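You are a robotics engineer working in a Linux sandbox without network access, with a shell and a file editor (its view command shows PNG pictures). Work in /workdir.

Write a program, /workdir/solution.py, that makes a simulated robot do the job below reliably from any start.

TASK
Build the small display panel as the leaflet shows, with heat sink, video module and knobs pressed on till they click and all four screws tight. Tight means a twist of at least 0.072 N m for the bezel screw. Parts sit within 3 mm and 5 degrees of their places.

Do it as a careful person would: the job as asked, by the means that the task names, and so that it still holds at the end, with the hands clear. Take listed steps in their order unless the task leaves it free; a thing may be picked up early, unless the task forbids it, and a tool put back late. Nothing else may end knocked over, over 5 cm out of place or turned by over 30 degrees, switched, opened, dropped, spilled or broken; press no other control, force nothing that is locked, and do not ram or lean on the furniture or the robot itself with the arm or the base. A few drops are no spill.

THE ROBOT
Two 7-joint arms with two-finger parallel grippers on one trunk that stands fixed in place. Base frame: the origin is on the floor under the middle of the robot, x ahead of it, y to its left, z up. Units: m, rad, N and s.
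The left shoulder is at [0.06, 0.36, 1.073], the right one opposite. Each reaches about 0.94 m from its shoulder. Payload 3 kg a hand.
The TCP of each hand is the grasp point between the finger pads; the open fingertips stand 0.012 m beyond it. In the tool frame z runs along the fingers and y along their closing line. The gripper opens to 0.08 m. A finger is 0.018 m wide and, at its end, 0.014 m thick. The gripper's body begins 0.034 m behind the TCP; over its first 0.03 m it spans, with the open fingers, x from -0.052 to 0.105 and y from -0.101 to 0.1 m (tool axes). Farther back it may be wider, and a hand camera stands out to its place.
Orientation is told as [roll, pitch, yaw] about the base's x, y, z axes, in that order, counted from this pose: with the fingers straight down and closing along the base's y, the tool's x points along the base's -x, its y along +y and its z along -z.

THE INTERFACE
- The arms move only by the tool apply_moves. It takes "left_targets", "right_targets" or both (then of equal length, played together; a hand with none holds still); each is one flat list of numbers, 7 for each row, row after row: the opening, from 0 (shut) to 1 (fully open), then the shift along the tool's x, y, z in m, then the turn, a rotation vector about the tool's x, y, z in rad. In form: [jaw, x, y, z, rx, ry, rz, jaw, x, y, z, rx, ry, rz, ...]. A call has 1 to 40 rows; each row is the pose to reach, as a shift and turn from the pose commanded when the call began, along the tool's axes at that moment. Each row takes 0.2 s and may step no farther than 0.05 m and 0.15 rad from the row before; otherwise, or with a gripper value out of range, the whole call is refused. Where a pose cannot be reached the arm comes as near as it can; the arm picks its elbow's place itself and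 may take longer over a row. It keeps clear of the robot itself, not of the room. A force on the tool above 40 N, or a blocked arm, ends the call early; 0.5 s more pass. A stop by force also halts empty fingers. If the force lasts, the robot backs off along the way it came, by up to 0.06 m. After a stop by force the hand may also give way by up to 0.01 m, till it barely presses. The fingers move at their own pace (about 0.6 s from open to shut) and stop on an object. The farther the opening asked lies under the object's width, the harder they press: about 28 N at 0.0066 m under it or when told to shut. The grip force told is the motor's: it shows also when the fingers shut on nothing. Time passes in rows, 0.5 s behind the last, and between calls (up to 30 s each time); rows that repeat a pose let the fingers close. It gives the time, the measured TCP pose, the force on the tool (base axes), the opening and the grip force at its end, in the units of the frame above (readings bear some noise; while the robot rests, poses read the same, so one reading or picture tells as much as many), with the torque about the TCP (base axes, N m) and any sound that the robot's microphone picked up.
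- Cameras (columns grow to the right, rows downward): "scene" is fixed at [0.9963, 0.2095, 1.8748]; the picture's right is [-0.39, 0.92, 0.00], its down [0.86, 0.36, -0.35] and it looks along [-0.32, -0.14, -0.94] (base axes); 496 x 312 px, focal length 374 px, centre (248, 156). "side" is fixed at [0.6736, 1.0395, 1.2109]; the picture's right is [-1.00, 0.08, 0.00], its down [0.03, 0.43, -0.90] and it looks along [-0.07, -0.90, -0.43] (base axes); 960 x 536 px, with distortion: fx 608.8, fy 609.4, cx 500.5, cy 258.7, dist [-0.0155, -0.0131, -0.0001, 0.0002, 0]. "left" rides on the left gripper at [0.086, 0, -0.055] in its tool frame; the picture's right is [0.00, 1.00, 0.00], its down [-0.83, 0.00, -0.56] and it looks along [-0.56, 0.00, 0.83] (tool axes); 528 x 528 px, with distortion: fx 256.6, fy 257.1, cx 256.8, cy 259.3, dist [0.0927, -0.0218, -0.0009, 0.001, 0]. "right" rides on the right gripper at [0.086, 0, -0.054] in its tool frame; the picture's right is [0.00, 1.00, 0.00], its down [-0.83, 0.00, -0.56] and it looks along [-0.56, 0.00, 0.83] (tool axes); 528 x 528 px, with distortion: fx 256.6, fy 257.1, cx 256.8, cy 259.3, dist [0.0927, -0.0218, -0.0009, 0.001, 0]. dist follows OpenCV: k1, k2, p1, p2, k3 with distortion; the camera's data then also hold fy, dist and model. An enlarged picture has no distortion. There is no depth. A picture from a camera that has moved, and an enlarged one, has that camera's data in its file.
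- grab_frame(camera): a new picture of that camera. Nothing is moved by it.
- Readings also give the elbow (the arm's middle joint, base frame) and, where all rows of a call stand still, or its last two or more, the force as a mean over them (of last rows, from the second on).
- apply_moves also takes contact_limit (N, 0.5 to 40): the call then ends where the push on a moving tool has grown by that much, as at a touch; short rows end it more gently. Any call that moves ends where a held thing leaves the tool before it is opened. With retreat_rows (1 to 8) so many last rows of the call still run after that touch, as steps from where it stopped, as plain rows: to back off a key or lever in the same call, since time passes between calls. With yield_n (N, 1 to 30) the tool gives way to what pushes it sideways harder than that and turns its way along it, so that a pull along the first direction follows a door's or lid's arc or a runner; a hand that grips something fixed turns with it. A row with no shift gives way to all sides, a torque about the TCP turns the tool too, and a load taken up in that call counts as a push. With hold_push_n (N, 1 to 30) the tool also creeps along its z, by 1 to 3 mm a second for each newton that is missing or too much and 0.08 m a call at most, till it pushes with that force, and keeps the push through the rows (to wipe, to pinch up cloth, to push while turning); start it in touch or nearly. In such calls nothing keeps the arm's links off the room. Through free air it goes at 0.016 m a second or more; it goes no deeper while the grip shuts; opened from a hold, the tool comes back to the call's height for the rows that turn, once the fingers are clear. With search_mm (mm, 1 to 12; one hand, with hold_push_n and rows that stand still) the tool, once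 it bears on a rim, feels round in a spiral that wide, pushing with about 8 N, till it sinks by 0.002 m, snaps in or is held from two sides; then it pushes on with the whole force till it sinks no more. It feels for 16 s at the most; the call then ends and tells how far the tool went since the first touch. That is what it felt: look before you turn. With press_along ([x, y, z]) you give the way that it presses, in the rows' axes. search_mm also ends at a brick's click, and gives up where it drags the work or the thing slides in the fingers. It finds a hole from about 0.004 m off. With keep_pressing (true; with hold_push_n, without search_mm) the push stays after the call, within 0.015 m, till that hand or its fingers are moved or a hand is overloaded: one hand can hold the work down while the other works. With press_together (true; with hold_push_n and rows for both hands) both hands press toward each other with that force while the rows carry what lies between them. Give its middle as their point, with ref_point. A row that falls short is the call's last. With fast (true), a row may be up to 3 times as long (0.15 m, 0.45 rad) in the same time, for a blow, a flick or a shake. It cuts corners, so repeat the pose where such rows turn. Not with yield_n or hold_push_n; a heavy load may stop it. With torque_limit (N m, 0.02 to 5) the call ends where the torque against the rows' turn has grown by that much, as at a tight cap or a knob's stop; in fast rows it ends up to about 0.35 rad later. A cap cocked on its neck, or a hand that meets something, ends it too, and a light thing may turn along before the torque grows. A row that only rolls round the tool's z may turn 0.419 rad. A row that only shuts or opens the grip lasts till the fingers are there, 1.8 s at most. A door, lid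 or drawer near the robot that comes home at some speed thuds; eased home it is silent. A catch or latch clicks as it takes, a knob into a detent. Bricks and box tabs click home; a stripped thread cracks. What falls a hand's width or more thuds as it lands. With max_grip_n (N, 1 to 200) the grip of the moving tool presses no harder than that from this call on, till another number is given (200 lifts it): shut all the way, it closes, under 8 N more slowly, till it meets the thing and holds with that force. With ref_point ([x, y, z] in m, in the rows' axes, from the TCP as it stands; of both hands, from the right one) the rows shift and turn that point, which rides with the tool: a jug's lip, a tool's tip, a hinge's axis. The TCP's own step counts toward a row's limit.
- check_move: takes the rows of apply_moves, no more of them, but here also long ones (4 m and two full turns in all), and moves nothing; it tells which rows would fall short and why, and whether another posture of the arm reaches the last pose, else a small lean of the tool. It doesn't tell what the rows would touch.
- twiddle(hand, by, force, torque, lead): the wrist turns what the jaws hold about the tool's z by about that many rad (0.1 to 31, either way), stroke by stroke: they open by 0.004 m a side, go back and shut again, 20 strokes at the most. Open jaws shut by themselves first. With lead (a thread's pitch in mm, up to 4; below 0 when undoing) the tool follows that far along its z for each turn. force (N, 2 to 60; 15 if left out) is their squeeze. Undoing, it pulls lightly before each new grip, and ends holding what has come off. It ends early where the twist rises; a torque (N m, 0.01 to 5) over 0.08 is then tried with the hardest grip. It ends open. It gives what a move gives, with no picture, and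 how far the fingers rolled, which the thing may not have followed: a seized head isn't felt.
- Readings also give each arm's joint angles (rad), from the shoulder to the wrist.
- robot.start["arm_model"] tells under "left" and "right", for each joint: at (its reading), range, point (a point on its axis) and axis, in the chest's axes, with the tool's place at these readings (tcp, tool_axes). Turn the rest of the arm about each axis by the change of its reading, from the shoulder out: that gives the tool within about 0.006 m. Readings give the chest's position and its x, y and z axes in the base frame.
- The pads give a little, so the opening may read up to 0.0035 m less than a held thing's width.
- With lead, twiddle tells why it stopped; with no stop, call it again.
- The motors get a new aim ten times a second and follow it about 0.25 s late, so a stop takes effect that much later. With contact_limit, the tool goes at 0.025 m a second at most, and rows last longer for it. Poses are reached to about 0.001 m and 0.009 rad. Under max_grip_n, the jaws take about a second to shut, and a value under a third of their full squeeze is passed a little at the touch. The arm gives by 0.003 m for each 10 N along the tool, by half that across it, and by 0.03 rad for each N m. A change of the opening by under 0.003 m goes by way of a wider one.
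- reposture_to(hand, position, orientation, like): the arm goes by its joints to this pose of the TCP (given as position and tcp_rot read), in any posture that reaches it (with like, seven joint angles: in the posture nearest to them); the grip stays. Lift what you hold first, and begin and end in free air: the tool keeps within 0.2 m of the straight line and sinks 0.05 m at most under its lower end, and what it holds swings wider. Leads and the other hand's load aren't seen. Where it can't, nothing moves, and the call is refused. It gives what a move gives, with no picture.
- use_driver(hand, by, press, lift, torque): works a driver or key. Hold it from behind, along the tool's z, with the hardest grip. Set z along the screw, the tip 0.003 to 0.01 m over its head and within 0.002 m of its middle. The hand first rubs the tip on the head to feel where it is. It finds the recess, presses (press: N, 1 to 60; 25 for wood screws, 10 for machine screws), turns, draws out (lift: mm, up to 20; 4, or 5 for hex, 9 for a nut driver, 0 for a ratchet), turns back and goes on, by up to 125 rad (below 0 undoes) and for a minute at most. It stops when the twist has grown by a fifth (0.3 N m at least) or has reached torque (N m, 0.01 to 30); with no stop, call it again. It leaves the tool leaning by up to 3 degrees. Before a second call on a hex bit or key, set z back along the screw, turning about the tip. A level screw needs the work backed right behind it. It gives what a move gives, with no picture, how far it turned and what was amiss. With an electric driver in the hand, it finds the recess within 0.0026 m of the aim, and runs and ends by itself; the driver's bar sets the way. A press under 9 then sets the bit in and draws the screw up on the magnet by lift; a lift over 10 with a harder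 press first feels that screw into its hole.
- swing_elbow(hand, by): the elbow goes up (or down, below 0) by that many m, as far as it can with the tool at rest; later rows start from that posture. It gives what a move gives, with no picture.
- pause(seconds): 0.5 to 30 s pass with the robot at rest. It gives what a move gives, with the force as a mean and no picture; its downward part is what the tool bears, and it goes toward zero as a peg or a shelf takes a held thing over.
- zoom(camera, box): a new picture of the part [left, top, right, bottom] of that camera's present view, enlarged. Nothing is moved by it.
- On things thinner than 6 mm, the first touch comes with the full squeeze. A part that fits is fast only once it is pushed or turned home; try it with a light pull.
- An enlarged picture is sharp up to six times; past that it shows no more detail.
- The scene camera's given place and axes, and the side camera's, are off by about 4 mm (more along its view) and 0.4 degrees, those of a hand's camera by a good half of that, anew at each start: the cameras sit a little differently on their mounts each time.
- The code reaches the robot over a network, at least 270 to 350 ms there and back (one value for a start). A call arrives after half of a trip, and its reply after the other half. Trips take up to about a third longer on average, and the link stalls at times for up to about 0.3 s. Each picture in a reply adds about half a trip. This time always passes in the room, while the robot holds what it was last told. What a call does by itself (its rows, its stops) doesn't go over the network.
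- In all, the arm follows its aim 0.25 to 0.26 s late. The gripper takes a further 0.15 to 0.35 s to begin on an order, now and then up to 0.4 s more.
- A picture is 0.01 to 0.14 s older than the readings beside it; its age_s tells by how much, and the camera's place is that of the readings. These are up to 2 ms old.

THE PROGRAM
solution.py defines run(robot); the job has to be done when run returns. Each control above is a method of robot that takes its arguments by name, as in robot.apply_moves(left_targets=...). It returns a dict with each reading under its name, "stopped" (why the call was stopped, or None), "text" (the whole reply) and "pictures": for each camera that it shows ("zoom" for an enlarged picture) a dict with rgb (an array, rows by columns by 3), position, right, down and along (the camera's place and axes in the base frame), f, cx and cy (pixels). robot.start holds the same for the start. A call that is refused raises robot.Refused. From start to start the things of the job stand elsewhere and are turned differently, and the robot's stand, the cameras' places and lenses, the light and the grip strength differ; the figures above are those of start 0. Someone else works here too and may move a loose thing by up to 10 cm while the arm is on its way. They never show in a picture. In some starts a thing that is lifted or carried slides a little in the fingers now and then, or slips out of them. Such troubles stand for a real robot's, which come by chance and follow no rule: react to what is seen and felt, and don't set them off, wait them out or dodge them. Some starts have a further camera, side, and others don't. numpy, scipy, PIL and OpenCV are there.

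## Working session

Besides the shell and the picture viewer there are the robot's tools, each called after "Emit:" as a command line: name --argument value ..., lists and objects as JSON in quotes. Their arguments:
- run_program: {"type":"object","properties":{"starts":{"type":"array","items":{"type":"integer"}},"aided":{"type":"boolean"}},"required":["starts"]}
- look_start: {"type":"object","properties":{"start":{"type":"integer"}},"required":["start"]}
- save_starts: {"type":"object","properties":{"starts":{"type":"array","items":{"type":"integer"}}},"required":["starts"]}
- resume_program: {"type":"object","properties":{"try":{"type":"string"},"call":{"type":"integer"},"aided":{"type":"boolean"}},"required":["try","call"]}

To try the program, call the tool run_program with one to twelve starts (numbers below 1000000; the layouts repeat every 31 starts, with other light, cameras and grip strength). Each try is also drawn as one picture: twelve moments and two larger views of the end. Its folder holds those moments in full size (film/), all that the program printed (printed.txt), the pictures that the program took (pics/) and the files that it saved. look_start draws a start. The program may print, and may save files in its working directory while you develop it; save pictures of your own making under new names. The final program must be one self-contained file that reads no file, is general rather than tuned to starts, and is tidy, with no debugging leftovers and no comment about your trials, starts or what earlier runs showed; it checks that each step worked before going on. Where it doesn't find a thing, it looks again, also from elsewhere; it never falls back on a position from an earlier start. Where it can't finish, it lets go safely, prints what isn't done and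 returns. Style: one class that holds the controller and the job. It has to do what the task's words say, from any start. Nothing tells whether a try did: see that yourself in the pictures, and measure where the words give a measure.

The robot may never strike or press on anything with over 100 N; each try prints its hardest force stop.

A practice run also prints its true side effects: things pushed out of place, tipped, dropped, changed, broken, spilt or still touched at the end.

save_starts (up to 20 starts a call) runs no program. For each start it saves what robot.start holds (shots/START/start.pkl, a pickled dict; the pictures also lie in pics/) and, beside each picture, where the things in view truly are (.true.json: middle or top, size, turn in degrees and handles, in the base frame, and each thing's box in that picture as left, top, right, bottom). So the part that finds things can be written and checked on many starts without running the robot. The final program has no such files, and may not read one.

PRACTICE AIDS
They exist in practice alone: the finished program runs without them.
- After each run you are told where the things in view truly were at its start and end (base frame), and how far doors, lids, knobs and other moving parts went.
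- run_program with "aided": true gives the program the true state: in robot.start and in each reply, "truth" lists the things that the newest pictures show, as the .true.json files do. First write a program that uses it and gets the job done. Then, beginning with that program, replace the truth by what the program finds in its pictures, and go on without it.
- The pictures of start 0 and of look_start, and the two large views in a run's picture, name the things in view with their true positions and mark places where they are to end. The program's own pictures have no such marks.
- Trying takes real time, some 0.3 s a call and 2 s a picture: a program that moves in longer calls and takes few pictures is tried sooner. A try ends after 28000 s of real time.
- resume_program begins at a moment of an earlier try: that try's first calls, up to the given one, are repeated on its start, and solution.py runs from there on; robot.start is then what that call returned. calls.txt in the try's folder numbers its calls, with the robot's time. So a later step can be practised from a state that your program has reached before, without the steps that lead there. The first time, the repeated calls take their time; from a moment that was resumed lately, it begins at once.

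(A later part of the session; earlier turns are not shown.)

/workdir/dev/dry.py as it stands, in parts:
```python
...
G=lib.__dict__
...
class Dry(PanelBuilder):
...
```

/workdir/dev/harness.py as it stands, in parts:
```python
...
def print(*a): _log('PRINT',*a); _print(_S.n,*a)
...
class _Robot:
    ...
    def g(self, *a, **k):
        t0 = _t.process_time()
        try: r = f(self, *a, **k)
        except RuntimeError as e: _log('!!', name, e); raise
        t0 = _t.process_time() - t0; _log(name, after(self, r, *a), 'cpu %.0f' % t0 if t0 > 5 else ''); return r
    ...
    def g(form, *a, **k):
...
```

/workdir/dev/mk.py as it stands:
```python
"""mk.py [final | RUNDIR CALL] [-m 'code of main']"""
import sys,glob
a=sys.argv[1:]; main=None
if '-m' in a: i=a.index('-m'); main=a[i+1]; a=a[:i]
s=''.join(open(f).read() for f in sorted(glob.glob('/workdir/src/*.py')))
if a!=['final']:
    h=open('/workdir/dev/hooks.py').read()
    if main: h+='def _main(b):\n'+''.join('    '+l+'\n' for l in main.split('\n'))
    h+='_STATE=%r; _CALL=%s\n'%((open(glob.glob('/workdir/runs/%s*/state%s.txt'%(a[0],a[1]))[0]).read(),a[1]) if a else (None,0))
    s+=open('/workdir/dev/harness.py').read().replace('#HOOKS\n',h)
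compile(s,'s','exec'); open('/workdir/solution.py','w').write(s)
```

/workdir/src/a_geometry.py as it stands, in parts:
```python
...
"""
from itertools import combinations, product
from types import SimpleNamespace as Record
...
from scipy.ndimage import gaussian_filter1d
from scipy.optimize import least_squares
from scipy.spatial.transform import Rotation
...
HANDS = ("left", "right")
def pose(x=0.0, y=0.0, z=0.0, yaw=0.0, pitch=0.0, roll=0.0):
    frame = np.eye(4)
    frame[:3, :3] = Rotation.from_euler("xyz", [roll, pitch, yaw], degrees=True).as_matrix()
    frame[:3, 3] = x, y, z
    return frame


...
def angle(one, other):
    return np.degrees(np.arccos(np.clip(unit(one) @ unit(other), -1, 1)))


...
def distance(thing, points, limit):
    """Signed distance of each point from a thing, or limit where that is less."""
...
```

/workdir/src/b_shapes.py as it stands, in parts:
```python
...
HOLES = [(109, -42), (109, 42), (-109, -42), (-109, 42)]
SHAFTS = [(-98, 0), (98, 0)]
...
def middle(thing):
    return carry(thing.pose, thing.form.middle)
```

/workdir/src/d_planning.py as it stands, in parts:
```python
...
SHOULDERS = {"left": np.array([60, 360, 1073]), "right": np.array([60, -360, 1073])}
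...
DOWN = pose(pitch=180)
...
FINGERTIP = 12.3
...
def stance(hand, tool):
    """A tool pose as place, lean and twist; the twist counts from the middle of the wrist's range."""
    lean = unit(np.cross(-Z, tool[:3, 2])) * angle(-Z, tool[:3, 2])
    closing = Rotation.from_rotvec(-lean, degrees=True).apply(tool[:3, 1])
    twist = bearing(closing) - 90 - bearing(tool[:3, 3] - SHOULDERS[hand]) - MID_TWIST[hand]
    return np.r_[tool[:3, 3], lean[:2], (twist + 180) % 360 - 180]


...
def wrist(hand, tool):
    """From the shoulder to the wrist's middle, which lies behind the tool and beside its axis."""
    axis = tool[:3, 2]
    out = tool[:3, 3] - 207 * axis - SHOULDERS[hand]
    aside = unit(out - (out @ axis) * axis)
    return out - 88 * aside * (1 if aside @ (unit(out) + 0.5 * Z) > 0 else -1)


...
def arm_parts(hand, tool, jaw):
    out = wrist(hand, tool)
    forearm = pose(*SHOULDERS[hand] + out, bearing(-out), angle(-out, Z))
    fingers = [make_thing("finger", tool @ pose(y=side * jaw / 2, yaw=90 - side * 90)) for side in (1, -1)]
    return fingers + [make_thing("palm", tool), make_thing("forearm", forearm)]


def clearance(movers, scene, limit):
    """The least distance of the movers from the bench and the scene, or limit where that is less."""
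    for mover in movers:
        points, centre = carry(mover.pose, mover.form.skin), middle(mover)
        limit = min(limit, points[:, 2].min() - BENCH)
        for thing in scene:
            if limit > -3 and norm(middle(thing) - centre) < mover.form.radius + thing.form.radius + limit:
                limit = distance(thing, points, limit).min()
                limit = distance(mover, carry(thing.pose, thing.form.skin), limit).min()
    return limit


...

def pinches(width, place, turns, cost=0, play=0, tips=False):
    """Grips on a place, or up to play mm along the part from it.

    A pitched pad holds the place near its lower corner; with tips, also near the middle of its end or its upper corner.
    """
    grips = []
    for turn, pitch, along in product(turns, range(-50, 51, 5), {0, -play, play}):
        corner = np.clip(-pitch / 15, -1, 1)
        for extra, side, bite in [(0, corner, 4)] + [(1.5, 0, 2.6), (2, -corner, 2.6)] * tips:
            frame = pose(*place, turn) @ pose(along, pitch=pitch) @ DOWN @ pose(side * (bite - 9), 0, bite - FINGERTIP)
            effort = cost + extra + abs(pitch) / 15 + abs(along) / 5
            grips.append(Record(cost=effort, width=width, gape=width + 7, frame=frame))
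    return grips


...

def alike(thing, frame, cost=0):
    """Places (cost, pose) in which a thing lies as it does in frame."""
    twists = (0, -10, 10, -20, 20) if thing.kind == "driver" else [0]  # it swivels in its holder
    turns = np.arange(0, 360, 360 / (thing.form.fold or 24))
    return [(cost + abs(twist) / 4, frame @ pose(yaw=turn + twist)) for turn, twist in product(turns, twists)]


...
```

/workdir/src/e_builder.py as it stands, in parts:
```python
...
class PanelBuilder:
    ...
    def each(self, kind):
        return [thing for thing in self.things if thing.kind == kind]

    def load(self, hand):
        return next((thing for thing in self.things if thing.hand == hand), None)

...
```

```bash
cd /workdir; awk '$1>=155 && $1<=190 || $1>=328 && $1<=350' runs/031_start8/log.txt | cut -c1-170; ls runs/031_start1 | tr '\n' ' '; ls runs/031_start8 | grep -E 'v03[34]' | tr '\n' ' '
```

```text
 160  286 look video right q0.94 e7.3 rel (169.3 91.1 -14.3 y-113.5 t0.8) T-err [-0.4 -0.5 -0.3] tilt 0 foot 740 
 160  286 plan right w40 cost 0.0 grip 0 pick [  0.3  -0.7 -86. ] 
 164  294 !! install the video has moved
 164  294 PRINT Setback: the video has moved
 164  294 recover saved 164 
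 168  299 !! look the video is not where it was
 168  299 !! install the video is not where it was
 168  299 PRINT Setback: the video is not where it was
 168  299 recover saved 168 
 173  305 hunt video [ 787.6 -128.5  746.7] -> video (786.7 -183.5 739.9 y156.5 t0.1) 
 180  318 look video right q0.98 e7.8 rel (224.0 89.6 -14.8 y-113.8 t0.5) T-err [-0.6 -0.3 -0.7] tilt 0 foot 740 
 180  318 plan right w40 cost 0.7 grip 10 pick [-3.5 -9.2 97.8] 
 184  323    .mv right 4 z 758.0 F [-0.1 -0.1  0. ] w 47.2   
 185  329 close_on w 39.4 hover q0.97 e5.5 off [0.54 0.41 0.56|0.2 -0.1 0.2] 
 190  338 has_slid video False q0.98 e5.4 [0.79 0.50 -1.14|-0.5 -0.8 -0.1] T-err [-0.2 -0.1 -1. ] tilt 0 foot 786 at [-10.  -0.  13.] 
 332  582 look screw left q0.75 e5.0 rel (32.0 -160.7 -13.4 y90.3 t0.9) T-err [-0.2 -0.   0.5] tilt 0 foot 740 
 332  582 plan right w9 cost 0.0 grip 0 pick [ -0.9  -0.2 -22.1] 
 337  592 !! install the screw has moved
 337  592 PRINT Setback: the screw has moved
 337  592 recover saved 337 
 341  597 look screw right q0.86 e6.7 rel (32.5 -161.0 -14.5 y90.8 t0.4) T-err [-0.4 -0.6 -0.6] tilt 0 foot 740 
 341  597 plan right w9 cost 0.0 grip 0 pick [ -0.4  -0.2 -21.5] 
 345  602    .mv right 4 z 761.1 F [-0.3  0.3  0.4] w 15.9   
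 346  608 close_on w 8.1 hover q0.82 e4.3 off [-0.41 0.07 0.15|-0.2 -0.1 0.1] 
 350  615 has_slid screw False q0.88 e4.7 [1.06 0.29 -0.60|0.2 -0.3 -8.4] T-err [ 0.4 -0.3 -0.3] tilt 0 foot 814 at [ 0.  0. -8.] 
calls.txt film film.png log.txt pics printed.txt solution.py state106.txt state113.txt state135.txt state148.txt state159.txt state163.txt state178.txt state292.txt state33.txt state348.txt state409.txt state470.txt state535.txt state84.txt v0006_housing_0_q96.jpg v0009_housing_0_q91.jpg v0012_housing_0_q95.jpg v0016_housing_0_q95.jpg v0021_housing_0_q89.jpg v0024_housing_0_q88.jpg v0028_housing_0_q78.jpg v0033_housing_0_q94.jpg v0063_video_0_q98.jpg v0066_screw_0_q83.jpg v0068_screw_0_q46.jpg v0071_knob_0_q61.jpg v0071_screw_0_q50.jpg v0071_speaker_0_q48.jpg v0072_knob_0_q71.jpg v0072_speaker_0_q54.jpg v0073_screw_0_q93.jpg v0076_speaker_0_q97.jpg v0077_knob_0_q95.jpg v0080_screw_0_q86.jpg v0083_sink_0_q96.jpg v0084_screw_0_q89.jpg v0092_board_0_q98.jpg v0092_board_1_q98.jpg v0095_board_0_q97.jpg v0102_board_0_q94.jpg v0112_board_0_q96.jpg v0112_board_1_q96.jpg v0113_housing_0_q95.jpg v0119_sink_0_q81.jpg v0119_sink_1_q81.jpg v0122_sink_0_q98.jpg v0129_sink_0_q90.jpg v0130_board_0_q85.jpg v0141_sink_0_q91.jpg v0141_sink_1_q91.jpg v0142_housing_0_q93.jpg v0156_video_0_q97.jpg v0156_video_1_q97.jpg v0159_video_0_q00.jpg v0163_video_0_q00.jpg v0163_video_1_q00.jpg v0164_video_0_q35.jpg v0165_video_0_q97.jpg v0169_video_0_q99.jpg v0169_video_1_q99.jpg v0172_video_0_q98.jpg v0181_video_0_q00.jpg v0181_video_0_q37.jpg v0181_video_0_q39.jpg v0181_video_0_q52.jpg v0182_video_0_q14.jpg v0182_video_0_q16.jpg v0182_video_0_q17.jpg v0183_video_0_q14.jpg v0183_video_0_q16.jpg v0183_video_0_q22.jpg v0183_video_0_q29.jpg v0188_video_0_q00.jpg v0188_video_0_q41.jpg v0188_video_0_q47.jpg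 v0188_video_0_q54.jpg v0191_video_0_q21.jpg v0191_video_0_q30.jpg v0191_video_0_q31.jpg v0191_video_0_q32.jpg v0194_video_0_q20.jpg v0194_video_0_q24.jpg v0194_video_0_q27.jpg v0194_video_0_q31.jpg v0195_video_0_q00.jpg v0195_video_0_q46.jpg v0195_video_0_q52.jpg v0198_video_0_q00.jpg v0198_video_0_q18.jpg v0198_video_0_q19.jpg v0198_video_0_q20.jpg v0199_video_0_q11.jpg v0199_video_0_q15.jpg v0199_video_0_q36.jpg v0199_video_0_q55.jpg v0202_video_0_q00.jpg v0205_video_0_q18.jpg v0208_video_0_q15.jpg v0208_video_0_q17.jpg v0208_video_0_q27.jpg v0208_video_0_q31.jpg v0211_video_0_q32.jpg v0214_video_0_q00.jpg v0217_video_0_q05.jpg v0222_video_0_q18.jpg v0227_video_0_q15.jpg v0227_video_0_q16.jpg v0227_video_0_q17.jpg v0227_video_0_q22.jpg v0232_video_0_q00.jpg v0237_video_0_q00.jpg v0237_video_0_q19.jpg v0237_video_0_q21.jpg v0237_video_0_q29.jpg v0240_video_0_q16.jpg v0241_video_0_q30.jpg v0274_video_0_q58.jpg v0276_video_0_q54.jpg v0277_video_0_q54.jpg v0278_video_0_q54.jpg v0328_video_0_q53.jpg v0329_video_0_q56.jpg v0330_video_0_q52.jpg v0331_video_0_q53.jpg v0386_video_0_q55.jpg v0388_video_0_q56.jpg v0389_video_0_q55.jpg v0442_video_0_q53.jpg v0444_video_0_q58.jpg v0445_video_0_q57.jpg v0446_video_0_q57.jpg v0447_video_0_q56.jpg v0503_video_0_q52.jpg v0505_video_0_q54.jpg v0506_video_0_q56.jpg v0507_video_0_q54.jpg v0332_screw_0_q75.jpg v0332_screw_1_q75.jpg v0337_screw_0_q39.jpg v0341_screw_0_q86.jpg v0341_screw_1_q86.jpg v0344_screw_0_q81.jpg 
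```

```bash
cd /workdir; cat dev/mont.py; ls runs/031_start1/pics | sed -n '150,200p' | tr '\n' ' '; grep 'identify nothing' runs/031_start1/log.txt | head -16; grep -c . runs/031_start1/log.txt; awk '$1>=241 && $1<=292' runs/031_start1/log.txt | cut -c1-100
```

```text
import sys,cv2,numpy as np
def mont(files,out,cols=3,rot=False,size=528,gamma=1.0):
    ims=[]
    for f in files:
        im=cv2.imread(f) if isinstance(f,str) else f
        if im is None: continue
        if rot: im=im[::-1,::-1]
        s=size/max(im.shape[:2]); im=cv2.resize(im,None,fx=s,fy=s,interpolation=cv2.INTER_AREA if s<1 else cv2.INTER_CUBIC)
        if gamma!=1: im=((im/255.)**gamma*255).astype(np.uint8)
        c=np.zeros((size,size,3),np.uint8); c[:im.shape[0],:im.shape[1]]=im[:size,:size]
        if isinstance(f,str): cv2.putText(c,'/'.join(f.split('/')[-3:])[-40:],(3,14),0,0.45,(0,255,255),1)
        ims.append(c)
    while len(ims)%cols: ims.append(np.zeros((size,size,3),np.uint8))
    cv2.imwrite(out,np.vstack([np.hstack(ims[i:i+cols]) for i in range(0,len(ims),cols)]))
if __name__=='__main__':
    import argparse
    a=argparse.ArgumentParser(); a.add_argument('files',nargs='+'); a.add_argument('-o',default='/tmp/m.png'); a.add_argument('-c',type=int,default=3); a.add_argument('-r',action='store_true'); a.add_argument('-s',type=int,default=528); a.add_argument('-g',type=float,default=1.0)
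    a=a.parse_args(); mont(a.files,a.o,a.c,a.r,a.s,a.g)
262_zoom.png 268_zoom.json 268_zoom.png 273_zoom.json 273_zoom.png 276_zoom.json 276_zoom.png 277_zoom.json 277_zoom.png 280_zoom.json 280_zoom.png 284_zoom.json 284_zoom.png 287_zoom.json 287_zoom.png 290_zoom.json 290_zoom.png 293_zoom.json 293_zoom.png 296_zoom.json 296_zoom.png 302_zoom.json 302_zoom.png 305_zoom.json 305_zoom.png 306_zoom.json 306_zoom.png 307_zoom.json 307_zoom.png 310_zoom.json 310_zoom.png 311_zoom.json 311_zoom.png 312_zoom.json 312_zoom.png 313_zoom.json 313_zoom.png 314_zoom.json 314_zoom.png 315_zoom.json 315_zoom.png 316_zoom.json 316_zoom.png 319_zoom.json 319_zoom.png 325_zoom.json 325_zoom.png 328_zoom.json 328_zoom.png 331_zoom.json 331_zoom.png   67  122 identify nothing at [ 599.  -264.4  750. ] 
  68  122 identify nothing at [ 688.1 -241.   750. ] 
  71  129 identify nothing at [ 596.  -230.8  750. ] 
 268  444 identify nothing at [ 599.5 -314.9  750. ] 
 269  444 identify nothing at [ 599.4 -264.2  750. ] 
 272  451 identify nothing at [ 689.5 -238.5  750. ] 
 273  451 identify nothing at [ 716.4 -237.6  750. ] 
 274  451 identify nothing at [ 694.4 -169.2  750. ] 
 275  451 identify nothing at [ 599.3 -164.3  750. ] 
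 276  451 identify nothing at [ 660.3 -160.3  750. ] 
 277  451 identify nothing at [ 692.3 -155.3  750. ] 
 278  451 identify nothing at [ 667.9 -141.7  750. ] 
 281  459 identify nothing at [ 732.4 -129.   750. ] 
 286  467 identify nothing at [577.1 379.  750. ] 
 289  470 identify nothing at [715.  314.1 750. ] 
 292  474 identify nothing at [576.2 439.4 750. ] 
152
 241  410 hunt video [730.8  52.9 830.7] -> screw (649.3 44.1 740.8 y2.6 t0.3) cpu 25
 268  444 identify nothing at [ 599.5 -314.9  750. ] 
 269  444 identify nothing at [ 599.4 -264.2  750. ] 
 272  451 identify nothing at [ 689.5 -238.5  750. ] 
 273  451 identify nothing at [ 716.4 -237.6  750. ] 
 274  451 identify nothing at [ 694.4 -169.2  750. ] 
 275  451 identify nothing at [ 599.3 -164.3  750. ] 
 276  451 identify nothing at [ 660.3 -160.3  750. ] 
 277  451 identify nothing at [ 692.3 -155.3  750. ] 
 278  451 identify nothing at [ 667.9 -141.7  750. ] 
 281  459 identify nothing at [ 732.4 -129.   750. ] 
 286  467 identify nothing at [577.1 379.  750. ] 
 289  470 identify nothing at [715.  314.1 750. ] 
 292  474 identify nothing at [576.2 439.4 750. ] 
 292  474 survey (['video'], 'saved 292') cpu 7
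 292  474 !! install no loose video is to be seen
 292  474 PRINT Setback: no loose video is to be seen
 292  474 recover saved 292 
```

View /workdir/runs/031_start1/film.png

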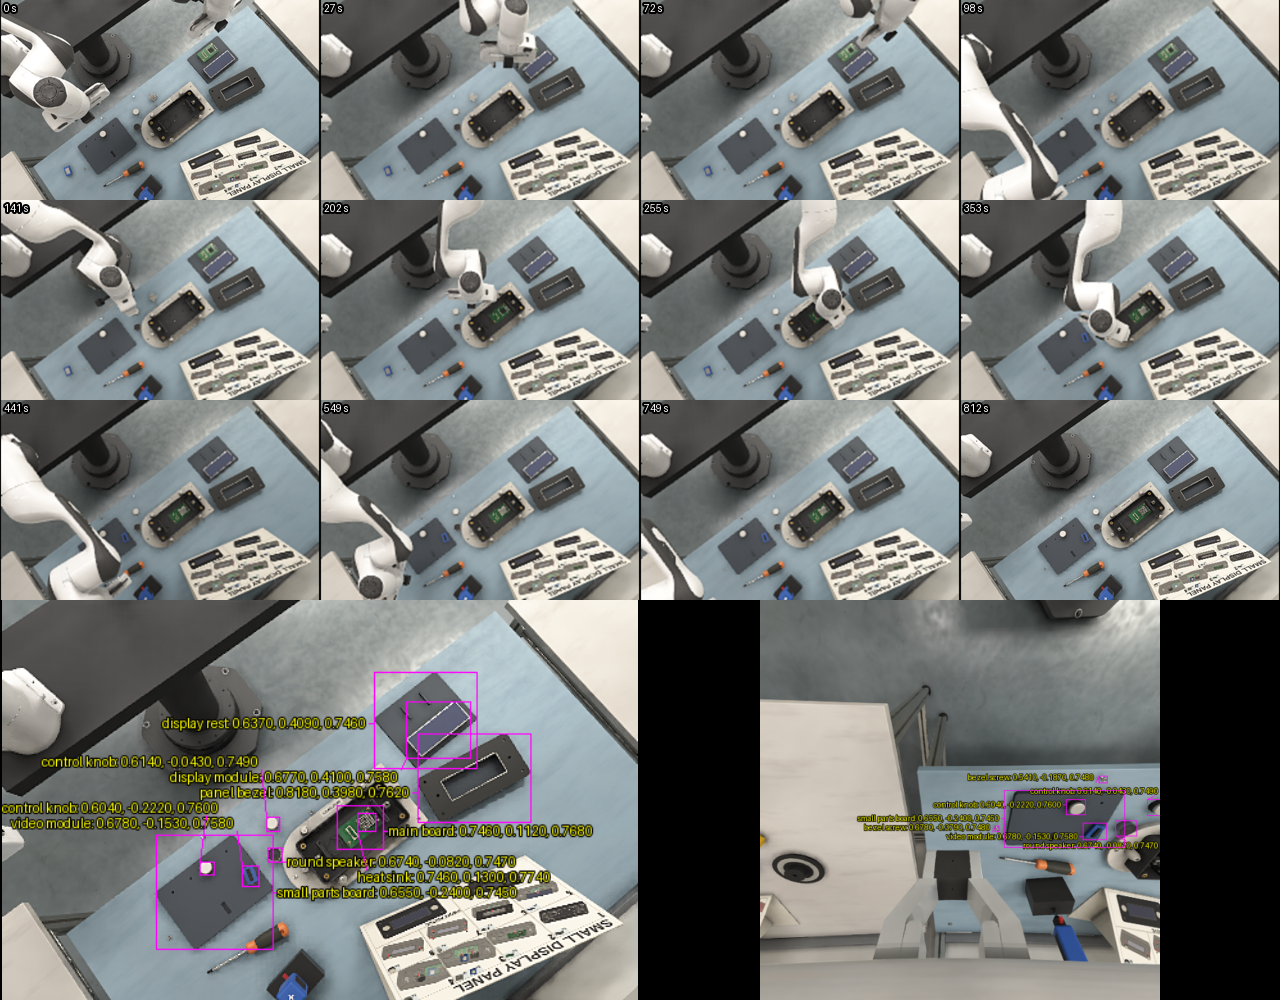

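```bash
cd /workdir; python3 - <<'E'
import pickle,numpy as np
d=pickle.load(open('shots/3/start.pkl','rb'))
print(d.keys())
for h in ('left','right'):
    m=d['arm_model'][h]; print(h,{k:v for k,v in m.items() if k!='joints'})
    for j in m.get('joints',[]): print('  ',j)
E
ls runs/031_start3/state*; grep -n -B3 -A3 'left the tool' runs/022_start0/printed.txt runs/023_start0/printed.txt | cut -c1-200 | head -40
```

```text
dict_keys(['stopped', 'text', 'time_s', 'left_position', 'left_tcp_rot', 'left_ft_force', 'left_moment', 'left_gripper_width', 'left_grip_force', 'left_joint angles', 'left_elbow', 'right_position', 'right_tcp_rot', 'right_ft_force', 'right_moment', 'right_gripper_width', 'right_grip_force', 'right_joint angles', 'right_elbow', 'chest position', 'chest axes', 'pictures', 'arm_model'])
left {'at': [0.03421, -0.01239, 0.01222, 2.22826, 0.00017, 0.92555, 0.0466], 'range': [[-2.86234, 2.86234], [-1.72788, 1.72788], [-2.86234, 2.86234], [0.10472, 3.03687], [-2.86234, 2.86234], [-0.57596, 3.12414], [-3.64774, 2.07694]], 'point': [[0.06, 0.36, 0.0], [0.06, 0.36, 0.0], [0.0561, 0.3601, 0.316], [0.1385, 0.3563, 0.317], [0.4946, 0.3398, 0.152], [0.4946, 0.3398, 0.152], [0.5825, 0.3358, 0.045]], 'axis': [[0.0, 0.0, -1.0], [0.0342, 0.9994, 0.0], [0.0123, -0.0004, -0.9999], [0.0463, 0.9989, 0.0002], [-0.7982, 0.0369, 0.6013], [0.0462, 0.9989, 0.0], [0.0, 0.0, 1.0]], 'slides': [False, False, False, False, False, False, False], 'tcp': [0.5825, 0.3358, -0.055], 'tool_axes': [[-1.0, -0.0004, 0.0], [-0.0004, 1.0, 0.0], [0.0, 0.0, -1.0]]}
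right {'at': [0.28205, -0.05184, 0.08029, 2.24537, 0.00506, 0.94806, 0.35884], 'range': [[-2.86234, 2.86234], [-1.72788, 1.72788], [-2.86234, 2.86234], [0.10472, 3.03687], [-2.86234, 2.86234], [-0.57596, 3.12414], [-3.64774, 2.07694]], 'point': [[0.06, -0.36, 0.0], [0.06, -0.36, 0.0], [0.0443, -0.3646, 0.3156], [0.1213, -0.3353, 0.3198], [0.4582, -0.2083, 0.1629], [0.4582, -0.2083, 0.1629], [0.5406, -0.1774, 0.0559]], 'axis': [[0.0, 0.0, 1.0], [-0.2784, 0.9605, 0.0], [-0.0498, -0.0144, 0.9987], [-0.3545, 0.9351, -0.0042], [0.7604, 0.2856, -0.5833], [-0.3517, 0.9361, 0.0], [0.0, 0.0, -1.0]], 'slides': [False, False, False, False, False, False, False], 'tcp': [0.5406, -0.1774, -0.0441], 'tool_axes': [[-1.0, -0.0005, 0.0], [-0.0005, 1.0, 0.0], [0.0, 0.0, -1.0]]}
runs/031_start3/state105.txt
runs/031_start3/state112.txt
runs/031_start3/state136.txt
runs/031_start3/state149.txt
runs/031_start3/state173.txt
runs/031_start3/state189.txt
runs/031_start3/state33.txt
runs/031_start3/state83.txt
runs/022_start0/printed.txt-25- 100  187 plan left w54 cost 0.0 pick [  0.1   0.5 -54.7] put [ -0.  -0. -25.] cpu 0
runs/022_start0/printed.txt-26- 104  191    .mv left 4 z 762.0 F [-0.4  0.3  0.1] w 61.1   
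runs/022_start0/printed.txt-27- 105  197 close_on w 53.0 hover q0.97 e7.3 [0.09 0.05 -0.08|-0.2 -0.2 0.0] off [0.47 0.84 -0.28|-0.0 -0.0 -0.0] cpu 0
runs/022_start0/printed.txt:28: 108  199    .mv left z 792.2 F [-0.2  0.  -0.3] w 0.0  stopped in row 18 (left hand): the held thing left the tool; the commanded pose is now the measured one 
runs/022_start0/printed.txt-29- 108  204 !! install the board slipped out of the fingers
runs/022_start0/printed.txt-30-s.push) if direct else (0, 0)))
runs/022_start0/printed.txt-31-    ~~~~~~~~^^^^^^^^^^^^^^^^^^^^^^^^^^^^^^^^^^^^^^^^^^^^^^^^^^^^^^^^^^^^^^^^
--
runs/023_start0/printed.txt-79- 274  533 plan left w33 cost 0.0 pick [ -0.    0.5 -46.3] put [ -0.   -0.  -21.9] cpu 0
runs/023_start0/printed.txt-80- 278  538    .mv left 4 z 772.8 F [-0.1  0.1 -0.3] w 39.7   
runs/023_start0/printed.txt-81- 279  544 close_on w 33.5 hover q0.91 e7.2 [-0.00 -0.00 -0.08|-0.1 0.1 -0.0] off [-0.26 -0.68 0.21|0.0 -0.1 0.1] cpu 0
runs/023_start0/printed.txt:82: 282  546    .mv left z 873.5 F [0.6 0.8 0.1] w 0.0  stopped in row 17 (left hand): the held thing left the tool; the commanded pose is now the measured one 
runs/023_start0/printed.txt-83- 282  551 !! install the bezel slipped out of the fingers
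runs/023_start0/printed.txt-84-se) if direct else ()))
runs/023_start0/printed.txt-85-    ~~~~~~~~^^^^^^^^^^^^^^^^^^^^^^^^^^^^^^^^^^^^^^^^^^^^^^^^^^^^^^^^^^^^^^^^^^^^^^^^
```

```bash
cd /workdir; python3 dev/mk.py 031_start3 189 -m '
np.set_printoptions(precision=2)
def J(t,h="right"): print(t,np.array(b.reading[h+"_joint angles"]),np.array(b.reading[h+"_elbow"]),b.tool(h)[:3,3].round(),round(b.reading["time_s"],1))
J("start");J("left","left")
old=b.send
def send(h,p,**o):
    r=old(h,p,**o); J("mv",h); return r
b.send=send
part=b.fetch("speaker",b.panel[:3,3])
b.park("right")
r=b.robot.swing_elbow(hand="right",by=0.2); b.reading=r; J("swing"); print(r["text"][:200])
r=b.robot.reposture_to(hand="right",position=list(r["right_position"]),orientation=list(r["right_tcp_rot"]),like=[-0.33,0,0,2.2,0,1,-0.33]); b.reading=r; J("repost"); print(r["text"][:200]); b.aim["right"]=b.tool("right")
b.install("speaker",RECIPES["speaker"].seats[0])
'
```

```text
(no output)
```

Emit:
resume_program --try "031_start3" --call 189 --aided true

```text
start 3: the program ran to its end; ended at 403 s after 28 calls; force stops 0; side effects: none; picture: runs/032_start3/film.png
truly, at the start (base frame, m): main board middle [0.613, 0.341, 0.758], turned -90.0 degrees; round speaker middle [0.595, -0.355, 0.758], turned 18.0 degrees; display module middle [0.693, 0.342, 0.758], turned -90.0 degrees; panel bezel middle [0.82, 0.359, 0.762], turned -84.0 degrees; heat sink middle [0.571, 0.026, 0.746], turned -56.0 degrees; video module middle [0.552, -0.17, 0.747], turned -40.0 degrees; bezel screw middle [0.616, 0.017, 0.748], turned 72.0 degrees; bezel screw middle [0.567, -0.024, 0.748], turned 70.0 degrees; bezel screw middle [0.748, -0.463, 0.748], turned -149.0 degrees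; bezel screw middle [0.775, -0.477, 0.748], turned 172.0 degrees; control knob middle [0.661, -0.314, 0.76], turned -80.0 degrees; control knob middle [0.666, -0.129, 0.749], turned 167.0 degrees; display rest middle [0.653, 0.341, 0.746], turned -90.0 degrees; small parts board middle [0.655, -0.29, 0.745], turned -90.0 degrees; bezel rest middle [0.82, 0.359, 0.749], turned -84.0 degrees; cross screwdriver middle [0.799, -0.268, 0.755], turned -97.0 degrees
truly, at the end (base frame, m): main board middle [0.746, 0.063, 0.768], turned -90.0 degrees; round speaker middle [0.746, -0.011, 0.765], turned 37.0 degrees; display module middle [0.693, 0.342, 0.758], turned -90.0 degrees; panel bezel middle [0.82, 0.359, 0.762], turned -84.0 degrees; heat sink middle [0.746, 0.081, 0.774], turned -90.0 degrees; video module middle [0.746, 0.04, 0.772], turned -90.0 degrees; bezel screw middle [0.616, 0.017, 0.748], turned 72.0 degrees; bezel screw middle [0.567, -0.024, 0.748], turned 70.0 degrees; bezel screw middle [0.748, -0.463, 0.748], turned -149.0 degrees; bezel screw middle [0.775, -0.477, 0.748], turned 172.0 degrees; control knob middle [0.661, -0.314, 0.76], turned -80.0 degrees; control knob middle [0.666, -0.129, 0.749], turned 167.0 degrees; panel housing middle [0.745, 0.04, 0.784], turned -90.0 degrees; cross screwdriver middle [0.799, -0.268, 0.755], turned -97.0 degrees; small parts board middle [0.655, -0.29, 0.745], turned -90.0 degrees; electric cross screwdriver shaft middle [0.902, -0.296, 0.795], turned to 0.0 degrees (shut 0.0, open 360.0)
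truly, parts that move: way bar (green end pushed in: it drives in; red: o slides from -5 (shut) to 5 (open) mm: 5 at the start, 5 to 5 on the way, 5 at the end; electric cross screwdriver shaft turns from 0 (shut) to 360 (open) degrees: 0 at the start, 0 to 0 on the way, 0 at the end
 -2.15  2.15 -0.74  0.79 -0.15] [ 0.24 -0.49  1.31] [ 618. -334.  874.] 364.3
197 mv [ 2.02 -0.73 -2.04  2.19 -0.95  0.83 -1.14] [ 0.23 -0.54  1.28] [ 600. -365.  852.] 368.4
200 mv [ 0.59 -0.68 -0.86  2.57 -0.55  1.13  0.11] [-0.03 -0.5   1.35] [ 431. -488. 1044.] 374.1
201 swing [ 0.12 -0.49 -0.44  2.59 -0.23  1.01 -0.15] [-0.01 -0.41  1.39] [ 431. -488. 1044.] 375.8
201 time_s: 375.8
left_position: [0.4302, 0.483, 1.0427]
left_tcp_rot: [0.002, 0.003, 0.002]
left_ft_force: [0.2, -0.6, 0.3]
left_moment: [-0.01, 0.03, 0.02]
left_gripper_width: 0.0
left_grip_force: 29.7

202 repost [-0.35 -0.44  0.01  2.6   0.01  0.99 -0.35] [ 0.   -0.34  1.39] [ 431. -488. 1044.] 377.6
202 time_s: 377.6
left_position: [0.4302, 0.4829, 1.0427]
left_tcp_rot: [0.002, 0.003, 0.002]
left_ft_force: [-0.1, -0.7, 0.0]
left_moment: [0.0, -0.01, 0.03]
left_gripper_width: 0.0
left_grip_force: 29.1
204 mv [-0.13  0.34  0.15  2.21 -0.09  0.6  -0.61] [ 0.24 -0.37  1.34] [ 614. -341.  865.] 380.8
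207 mv [-0.33  0.37  0.3   2.26 -0.22  0.54 -1.59] [ 0.24 -0.4   1.34] [ 598. -366.  844.] 384.9
210 mv [-0.13  0.41  0.13  2.27 -0.1   0.46 -0.72] [ 0.26 -0.38  1.33] [ 595. -354.  815.] 389.4
212 mv [-0.11  0.53  0.1   2.24 -0.13  0.37 -0.7 ] [ 0.29 -0.38  1.3 ] [ 594. -354.  770.] 393.3
213 mv [-0.11  0.53  0.1   2.24 -0.13  0.37 -0.7 ] [ 0.29 -0.38  1.3 ] [ 594. -354.  770.] 394.7
214 mv [-0.12  0.47  0.12  2.26 -0.12  0.42 -0.71] [ 0.28 -0.37  1.32] [ 594. -355.  794.] 396.3
216 mv [ 0.1   0.59  0.23  1.83 -0.2   0.74 -0.69] [ 0.3  -0.32  1.29] [ 676. -163.  853.] 399.6
217 rt.held), height * Z))
    ~~~~~~~~~~~^^^^^^^^^^^^^^^^^^^^^^^^^^^^^^^^^^^^^^^^^^^^^^^^^^^^^^^^
  File "solution.py", line 864, in travel
    self.follow(hand, self.route(hand, goal))
    ~~~~~~~~~~~^^^^^^^^^^^^^^^^^^^^^^^^^^^^^^
  File "solution.py", line 859, in follow
    stopped = any(self.send(hand, leg) for leg in np.array_split(way, len(way) // 20 + 1))
  File "solution.py", line 859, in <genexpr>
    stopped = any(self.send(hand, leg) for leg in np.array_split(way, len(way) // 20 + 1))
                  ~~~~~~~~~^^^^^^^^^^^
  File "solution.py", line 1459, in send
    r=old(h,p,**o); J("mv",h); return r
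  File "solution.py", line 811, in send
    self.lose(load, "slipped out of the fingers")
    ~~~~~~~~~^^^^^^^^^^^^^^^^^^^^^^^^^^^^^^^^^^^^
  File "solution.py", line 768, in lose
    raise RuntimeError(f"the {part.kind} {how}")
RuntimeError: the speaker slipped out of the fingers

217 END pictures 5 real 48 cpu 2
```

```bash
cd /workdir
python3 - <<'E'
p='src/d_planning.py'; s=open(p).read()
a=s.index('def pinches('); b=s.index('def alike(')
s=s[:a]+'''def flanks(width, place, turns=(0,), play=0, depth=0, cost=0):
    """Pairs of faces to grip: best at place, but also up to play mm along and depth mm down from it."""
    return [Record(width=width, frame=pose(*place, turn), play=play, depth=depth, cost=cost) for turn in turns]


def pinch(flank, pitch, side, along=0.0, bite=4.0, down=0.0, roll=0.0, skew=0.0):
    """A grip whose pads hold the place bite mm from their end; side -1 or 1 puts it near a corner."""
    lower = down * flank.depth + flank.width / 2 * abs(np.tan(np.radians(roll)))
    frame = (flank.frame @ pose(along * flank.play, 0, -lower, skew, 0, roll) @ pose(pitch=pitch) @ DOWN
             @ pose(side * (bite - 9), 0, bite - FINGERTIP))
    awry = abs(roll) + abs(skew)
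    cost = (flank.cost + abs(pitch) / 15 + abs(side + np.clip(pitch / 15, -1, 1)) / 2 + 3 * abs(along)
            + 4 - bite + awry / 8)
    return Record(cost=cost, width=flank.width, gape=flank.width + 7 + awry / 4, frame=frame)


def recipe(faces, seats=(), base=None, entry=6, push=0, grips=()):
    """How a thing is handled.

    seats: its places in the housing; base: the part that it is aimed by;
    entry: how far over its place it may first touch; push: N to click it in.
    """
    grips = list(grips)
    for flank, pitch in product(faces, range(-50, 51, 5)):
        low_corner = np.clip(-pitch / 15, -1, 1)
        grips += [pinch(flank, pitch, low_corner, along) for along in ((0, -0.6, 0.6) if flank.play else [0])]
        if flank.width < 10:
            grips += [pinch(flank, pitch, side, bite=2.6) for side in {0, -low_corner}]
    return Record(faces=faces, grips=sorted(grips, key=lambda grip: grip.cost), seats=[pose(*seat) for seat in seats],
                  base=base, entry=entry, push=push)


DRIVER_GRIPS = [Record(cost=0, width=42, gape=62, frame=pose(0, -pitch / 9, 200 + pitch / 9, 90, -pitch) @ DOWN)
                for pitch in range(40, 71, 5)]
RECIPES = {  # in the leaflet's order
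    "board": recipe(flanks(54, (0, 0, 1), (0, 180), 30) + flanks(33, (23, 0, 6.5), (0, 180), cost=4),
                    [(-22, 0, 9)], entry=27),
    "sink": recipe(flanks(30, (0, 0, 10.5), play=12, depth=8), [(-40, 0, 13.2)], "board", 4, 12),
    "video": recipe(flanks(40, (0, 0, 9.5), [0], 9, 2) + flanks(26, (0, 0, 9.5), [90], 15, 2),
                    [(1, 0, 11.5)], "board", 5, 9),
    "speaker": recipe(flanks(34, (0, 0, 11.5), depth=8), [(51, 0, 4)], "board"),
    "display": recipe(flanks(56, (0, 0, 6), play=40, depth=3), [(0, 0, 29.3)], entry=7),
    "bezel": recipe(flanks(33, (0, -41.7, 4.3), (0, 180), 40), [(0, 0, 40)], entry=21),
    "screw": recipe(flanks(9, (0, 0, 13.2)), [(*at, 39.2) for at in HOLES], "bezel", 7),
    "driver": recipe([], entry=64, grips=DRIVER_GRIPS),
    "knob": recipe(flanks(30, (0, 0, 12), depth=8), [(*at, 47) for at in SHAFTS], "bezel", 13, 10),
}


def contrive(hand, thing, flank, scene):
    """Searches for a grip on a thing that lies in a tight spot or on its back, as near its top as can be."""
    def grip_for(values):
        grip = pinch(flank, *values[1:])
        grip.frame = pose(yaw=360 * (np.floor(values[0] * fold) / fold if fold else values[0])) @ grip.frame
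        return grip

    def effort(values):
        grip = grip_for(values)
        tool = thing.pose @ grip.frame
        excess = max(norm(wrist(hand, tool)) - 716.5, abs(stance(hand, tool)[5]) - 139, angle(tool[:3, 2], -Z) - 60)
        if excess > 0:
            return 200 + excess
        lack = 3 - clearance(arm_parts(hand, tool, grip.gape), scene, 3)
        return grip.cost + lack * min(lack, 5)

    fold = thing.form.fold
    limits = [(0, 1), (-180, 180), (-1, 1), (-1, 1), (2, 4), (0, 1), (-20, 20), (-12, 12)]
    best = differential_evolution(effort, limits, popsize=8, maxiter=60, tol=0, polish=False, seed=0)
    return grip_for(best.x)


'''+s[b:]
open(p,'w').write(s)
p='src/a_geometry.py'; s=open(p).read()
s=s.replace('from itertools import combinations, product','from itertools import product').replace('import least_squares','import differential_evolution, least_squares')
open(p,'w').write(s)
E
cat > dev/bf.py <<'E'
from dry import *
import scipy; print(scipy.__version__)
C=[(4,'sink',(865,-38)),(5,'screw',(735,-148)),(6,'knob',(895,85)),(7,'knob',(850,-99)),(9,'screw',(755,-106)),(11,'screw',(852,-86)),(16,'knob',(867,68)),(19,'screw',(789,63))]
de=G['differential_evolution']
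def spy(*a,**k):
    global R; R=de(*a,**k); return R
G['differential_evolution']=spy
for s,kind,c in C[int(sys.argv[1])::2]:
    b=Dry(s); p=min(b.each(kind),key=lambda t:norm(middle(t)[:2]-c))
    for late in (0,1):
        if late:
            if kind=='sink': continue
            for k in ('display','bezel'): b.each(k)[0].pose=b.panel@RECIPES[k].seats[0]
        sc=[t for t in b.things if distance(t,middle(p)[None],300)[0]<300]
        for h in HANDS:
            t=time.time(); g=contrive(h,p,RECIPES[kind].faces[0],sc); T=p.pose@g.frame
            print(s,kind,late,h,'room %.1f'%clearance(arm_parts(h,T,g.gape),sc,6),'f %.1f'%R.fun,R.x[1:].round(1),stance(h,T)[3:].round(),'%.0fs'%(time.time()-t),flush=True)
E
cd dev; (python3 bf.py 0 > /tmp/d1.txt 2>&1 & python3 bf.py 1 > /tmp/d2.txt 2>&1; wait); cat /tmp/d1.txt /tmp/d2.txt
```

```text
1.16.1
4 sink 0 left room -11.4 f 83.1 [-35.1  -0.8  -1.    2.1   0.  -13.2 -12. ] [-11. -36.  77.] 1s
4 sink 0 right room 2.8 f 5.4 [-21.    0.4  -0.9   3.7   0.    1.3  -3.9] [  5. -21. -58.] 3s
6 knob 0 left room 3.9 f 2.3 [33.6 -1.   0.   4.   0.1 -0.1  0.1] [  -8.  -33. -131.] 5s
6 knob 0 right room -57.2 f 245.6 [95.4 -1.   0.6  2.   0.  -0.4 -5.6] [ 43. -85. 133.] 1s
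6 knob 1 left room 2.7 f 2.7 [33.1 -0.9 -0.   3.8  0.   1.6  0.2] [ -11.  -31. -133.] 5s
6 knob 1 right room -57.2 f 245.6 [95.4 -1.   0.6  2.   0.  -0.4 -5.6] [ 43. -85. 133.] 1s
9 screw 0 left room 2.7 f 1.4 [-13.2   0.5  -0.    4.    0.9   0.7   0. ] [ -7. -11.  43.] 7s
9 screw 0 right room 2.7 f 1.4 [10.8  0.2  0.   4.   0.4  0.5 -0.2] [-7. -9. 80.] 9s
9 screw 1 left room -3.0 f 32.9 [-17.   -0.9   0.1   3.9   0.9   1.8  -2. ] [-12. -12.  26.] 4s
9 screw 1 right room 2.8 f 2.0 [ 9.6 -0.4  0.   4.   0.9  8.1 -1.2] [-12.  -1.  72.] 10s
16 knob 0 left room -3.0 f 33.4 [26.1  0.3 -0.   3.8  0.8 -0.9  4.7] [   4.  -26. -107.] 2s
16 knob 0 right room -29.4 f 214.6 [-47.2  -1.    0.2   2.    0.    0.   -2.4] [ 22. -42. -45.] 1s
16 knob 1 left room -3.0 f 33.4 [26.1  0.3 -0.   3.8  0.8 -0.9  4.7] [   4.  -26. -107.] 3s
16 knob 1 right room -29.4 f 214.6 [-47.2  -1.    0.2   2.    0.    0.   -2.4] [ 22. -42. -45.] 1s
1.16.1
5 screw 0 left room -4.1 f 43.3 [-82.5   0.8  -0.1   2.    0.9   0.2  -0.7] [-10. -12. -46.] 2s
5 screw 0 right room 1.7 f 9.3 [82.7 -0.9 -0.   2.   1.  -0.2  0. ] [ -0.   0. -12.] 6s
5 screw 1 left room -4.1 f 43.3 [-82.5   0.8  -0.1   2.    0.9   0.2  -0.7] [-10. -12. -46.] 1s
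5 screw 1 right room 1.7 f 9.3 [82.7 -0.9 -0.   2.   1.  -0.2  0. ] [ -0.   0. -12.] 7s
7 knob 0 left room -29.1 f 214.8 [-47.   -1.    0.1   2.    0.    0.  -10.7] [-24. -40.  44.] 1s
7 knob 0 right room 2.2 f 3.9 [-15.9   0.9  -0.    2.1   0.    1.2  -0.3] [ -6. -15. -88.] 4s
7 knob 1 left room -29.1 f 214.8 [-47.   -1.    0.1   2.    0.    0.  -10.7] [-24. -40.  44.] 1s
7 knob 1 right room 1.0 f 7.1 [-14.9   1.   -0.    2.    0.    2.2  -0. ] [ -4. -15. -87.] 4s
11 screw 0 left room -27.9 f 209.9 [-47.   -1.    0.7   2.    0.4  -0.   11.4] [-23. -41.  45.] 1s
11 screw 0 right room 3.3 f 1.9 [23.5 -1.   0.   4.   0.2 -1.7  0.4] [-12. -20.  81.] 6s
11 screw 1 left room -27.9 f 209.9 [-47.   -1.    0.7   2.    0.4  -0.   11.4] [-23. -41.  45.] 1s
11 screw 1 right room 3.5 f 2.0 [18.4 -1.   0.   4.   0.2 -5.7 -0. ] [ -8. -18.  75.] 6s
19 screw 0 left room 2.5 f 1.4 [ 0.   1.  -0.   3.4  0.2 -0.4 -0. ] [-0.  0. 67.] 6s
19 screw 0 right room 2.5 f 2.8 [16.4 -1.  -0.   3.   0.4 -3.7  0.1] [  4. -16. 105.] 6s
19 screw 1 left room 2.5 f 1.4 [-0.1  1.   0.   3.3  0.5 -0.  -0. ] [-0. -0. 67.] 8s
19 screw 1 right room -3.1 f 33.4 [21.5  0.7 -0.   3.6  0.3  1.9  0.1] [  5. -21. 123.] 3s
```

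```bash
cd /workdir; python3 - <<'E'
p='src/d_planning.py'; s=open(p).read()
s=s.replace("if limit > -3 and norm","if limit > -10 and norm")
s=s.replace("if flank.play else [0]","if flank.play > 8 else [0]")
s=s.replace("flanks(34, (0, 0, 11.5), depth=8)","flanks(34, (0, 0, 11.5), play=6, depth=8)").replace("flanks(30, (0, 0, 12), depth=8)","flanks(30, (0, 0, 13), play=6, depth=9)")
open(p,'w').write(s)
E
cd dev; sed -i 's/for h in HANDS:/for h in [min(HANDS,key=lambda h:norm(middle(p)-SHOULDERS[h]))]:/' bf.py; (python3 bf.py 0 > /tmp/d1.txt 2>&1 & python3 bf.py 1 > /tmp/d2.txt 2>&1; wait); cat /tmp/d1.txt /tmp/d2.txt
```

```text
1.16.1
4 sink 0 right room 2.8 f 5.1 [-20.9   0.4  -0.9   4.    0.    1.1  -4.1] [  4. -21. -58.] 5s
6 knob 0 left room 3.9 f 2.3 [33.3 -1.   0.   4.   0.1 -0.   0.2] [  -8.  -32. -130.] 6s
6 knob 1 left room 3.1 f 3.0 [32.6 -0.8  0.   3.7  0.   1.6 -1.1] [ -11.  -31. -133.] 5s
9 screw 0 right room 2.7 f 1.5 [10.4  0.3 -0.   4.   0.3 -0.1 -0.4] [-6. -9. 81.] 10s
9 screw 1 right room 3.0 f 1.8 [ 9.9 -0.6  0.   4.   0.1  8.5 -0.2] [-13.  -1.  71.] 12s
16 knob 0 left room -0.1 f 16.5 [24.2 -1.  -0.5  2.3  0.   5.  -8.8] [ -13.  -21. -136.] 4s
16 knob 1 left room -5.6 f 48.9 [34.9 -0.   0.7  3.9  0.  -3.7 -1. ] [  -2.  -35. -125.] 8s
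1.16.1
5 screw 0 right room 1.7 f 9.3 [82.8 -1.  -0.   2.   0.2  0.3  0.1] [ -0.   0. -12.] 6s
5 screw 1 right room 1.7 f 9.3 [82.7 -0.9  0.   2.   0.5  0.2  0.1] [ -0.  -0. -12.] 7s
7 knob 0 right room 2.5 f 2.9 [-15.6   1.   -0.1   2.9   0.    1.1   0.5] [ -5. -15. -87.] 5s
7 knob 1 right room 1.6 f 4.7 [-15.5   1.    0.    2.6   0.    1.9   0.6] [ -5. -15. -88.] 7s
11 screw 0 right room 4.0 f 1.9 [22.4 -1.   0.   4.   0.2 -3.1  0.2] [-11. -20.  78.] 7s
11 screw 1 right room 4.2 f 2.1 [17.5 -0.9 -0.   3.9  0.4 -6.3  0.1] [ -7. -17.  74.] 6s
19 screw 0 left room 2.5 f 1.4 [ 0.4 -1.  -0.   3.4  0.2 -0.  -0. ] [   0.   -0. -113.] 8s
19 screw 1 left room 2.4 f 1.4 [-0.8  1.   0.   3.5  0.9 -0.1 -0.1] [-0. -1. 67.] 9s
```

```bash
cd /workdir; python3 - <<'E'
p='src/d_planning.py'; s=open(p).read()
a=s.index('def contrive('); b=s.index('def alike(')
s=s[:a]+'''def contrive(hand, thing, flank, quarter, scene):
    """Searches a quarter turn for a grip on a thing in a tight spot or on its back, as near its top as can be."""
    def grip_for(values):
        grip = pinch(flank, *values[1:])
        grip.frame = pose(yaw=quarter + values[0] * (not thing.form.fold)) @ grip.frame
        return grip

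    def effort(values):
        grip = grip_for(values)
        tool = thing.pose @ grip.frame
        excess = max(norm(wrist(hand, tool)) - 716.5, abs(stance(hand, tool)[5]) - 139, angle(tool[:3, 2], -Z) - 60)
        if excess > 0:
            return 200 + excess
        lack = 3 - clearance(arm_parts(hand, tool, grip.gape), scene, 3)
        return grip.cost + lack * min(lack, 5)

    limits = [(-45, 45), (-180, 180), (-1, 1), (-1, 1), (2, 4), (0, 1), (-20, 20), (-12, 12)]
    return grip_for(differential_evolution(effort, limits, popsize=6, maxiter=50, tol=0, polish=False, seed=0).x)


'''+s[b:]
open(p,'w').write(s)
E
cat > dev/bf.py <<'E'
from dry import *
C=[(4,'sink',(865,-38)),(5,'screw',(735,-148)),(16,'knob',(867,68)),(7,'knob',(850,-99))]
de=G['differential_evolution']
def spy(*a,**k):
    global R; R=de(*a,**k); return R
G['differential_evolution']=spy
for s,kind,c in C[int(sys.argv[1])::2]:
    b=Dry(s); p=min(b.each(kind),key=lambda t:norm(middle(t)[:2]-c))
    for late in (0,1):
        if late:
            if kind!='knob': continue
            for k in ('display','bezel'): b.each(k)[0].pose=b.panel@RECIPES[k].seats[0]
        sc=[t for t in b.things if distance(t,middle(p)[None],300)[0]<300]
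        h=min(HANDS,key=lambda h:norm(middle(p)-SHOULDERS[h]))
        for q in range(0,360,90):
            t=time.time(); g=contrive(h,p,RECIPES[kind].faces[0],q,sc); T=p.pose@g.frame
            print(s,kind,late,h,q,'room %.1f'%clearance(arm_parts(h,T,g.gape),sc,6),'f %.1f'%R.fun,R.x[1:].round(1),stance(h,T)[3:].round(),'%.0fs'%(time.time()-t),flush=True)
E
cd dev; (python3 bf.py 0 > /tmp/d1.txt 2>&1 & python3 bf.py 1 > /tmp/d2.txt 2>&1; wait); cat /tmp/d1.txt /tmp/d2.txt
```

```text
4 sink 0 right 0 room -0.7 f 20.8 [ 30.4  -0.2   0.6   2.6   0.5   1.5 -11.8] [ -1. -30. 115.] 5s
4 sink 0 right 90 room -12.1 f 204.5 [25.  -1.   1.   2.   0.  20.  -4.6] [  28.  -15. -143.] 0s
4 sink 0 right 180 room 2.9 f 5.6 [-21.    0.3  -0.8   3.1   0.    1.6  -3.3] [  5. -20. -57.] 4s
4 sink 0 right 270 room -10.0 f 73.0 [-26.8   1.    0.1   2.    0.  -19.9 -11.9] [ 28. -18.  29.] 1s
16 knob 0 left 0 room -0.4 f 18.7 [23.9 -0.9 -0.5  2.4  0.   9.3 10.2] [ -16.  -20. -131.] 3s
16 knob 0 left 90 room -1.4 f 27.3 [ 29.1   0.8   0.8   3.1   0.2   2.3 -11.9] [  -2.  -29. -114.] 3s
16 knob 0 left 180 room 2.9 f 3.6 [-24.3   0.8  -0.2   3.8   0.1  -3.6   5.9] [  3. -24.  81.] 3s
16 knob 0 left 270 room 3.0 f 2.9 [-23.5   0.2  -0.1   3.9   0.   -3.5  -0.2] [  3. -24.  81.] 3s
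16 knob 1 left 0 room -5.1 f 45.5 [31.8  1.   0.6  3.9  0.   0.5 -0.7] [  -4.  -31. -122.] 5s
16 knob 1 left 90 room -5.9 f 52.0 [32.   1.   0.8  2.4  0.1 -3.1 -0.6] [ 15. -29. -93.] 3s
16 knob 1 left 180 room -1.7 f 27.6 [-28.    0.9  -0.2   2.6   0.1 -10.8  -0.7] [-25. -16.  29.] 4s
16 knob 1 left 270 room -3.5 f 36.0 [-20.4  -0.7   0.    3.4   0.1  -4.8  -2.2] [ -0. -21.  78.] 4s
5 screw 0 right 0 room -5.4 f 49.4 [-24.2  -0.9  -0.1   2.1   0.7  19.5  -0.4] [ 33. -43. 139.] 2s
5 screw 0 right 90 room -10.5 f 77.7 [ 72.6  -0.9  -0.    2.    0.4 -14.9  11.8] [ 26.  14. -34.] 1s
5 screw 0 right 180 room 1.7 f 9.3 [83.1 -1.   0.   2.   0.2 -0.1 -0.1] [ -0.   0. -12.] 4s
5 screw 0 right 270 room -10.6 f 79.0 [ 69.7  -1.    0.2   2.    0.1  19.9 -12. ] [ -6. -28.  15.] 1s
7 knob 0 right 0 room 3.0 f 1.8 [18.9 -1.   0.   4.   0.  -3.7  0. ] [-10. -16.  73.] 4s
7 knob 0 right 90 room 2.5 f 4.8 [-5.4 -0.9 -0.1  2.1  0.   8.1  3.1] [   2.  -10. -109.] 2s
7 knob 0 right 180 room 2.8 f 5.9 [-14.9   1.    0.9   2.6   0.    3.3   1.5] [  0. -15. -74.] 4s
7 knob 0 right 270 room -0.5 f 20.2 [-23.5   1.   -0.5   2.    0.   12.3 -11.5] [ 24. -11. -26.] 3s
7 knob 1 right 0 room 3.4 f 1.9 [20.  -1.   0.   3.9  0.1 -3.5  0.4] [-11. -17.  73.] 4s
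7 knob 1 right 90 room 1.5 f 7.9 [-1.8 -0.6 -0.6  2.4  0.  10.   5.2] [   6.   -8. -107.] 3s
7 knob 1 right 180 room 1.8 f 5.5 [-16.1   0.9   0.3   2.4   0.    1.3   3.5] [ -6. -15. -88.] 4s
7 knob 1 right 270 room -1.0 f 22.8 [-23.7   1.   -0.4   2.    0.   12.9  -4.3] [ 25. -11. -27.] 4s
```

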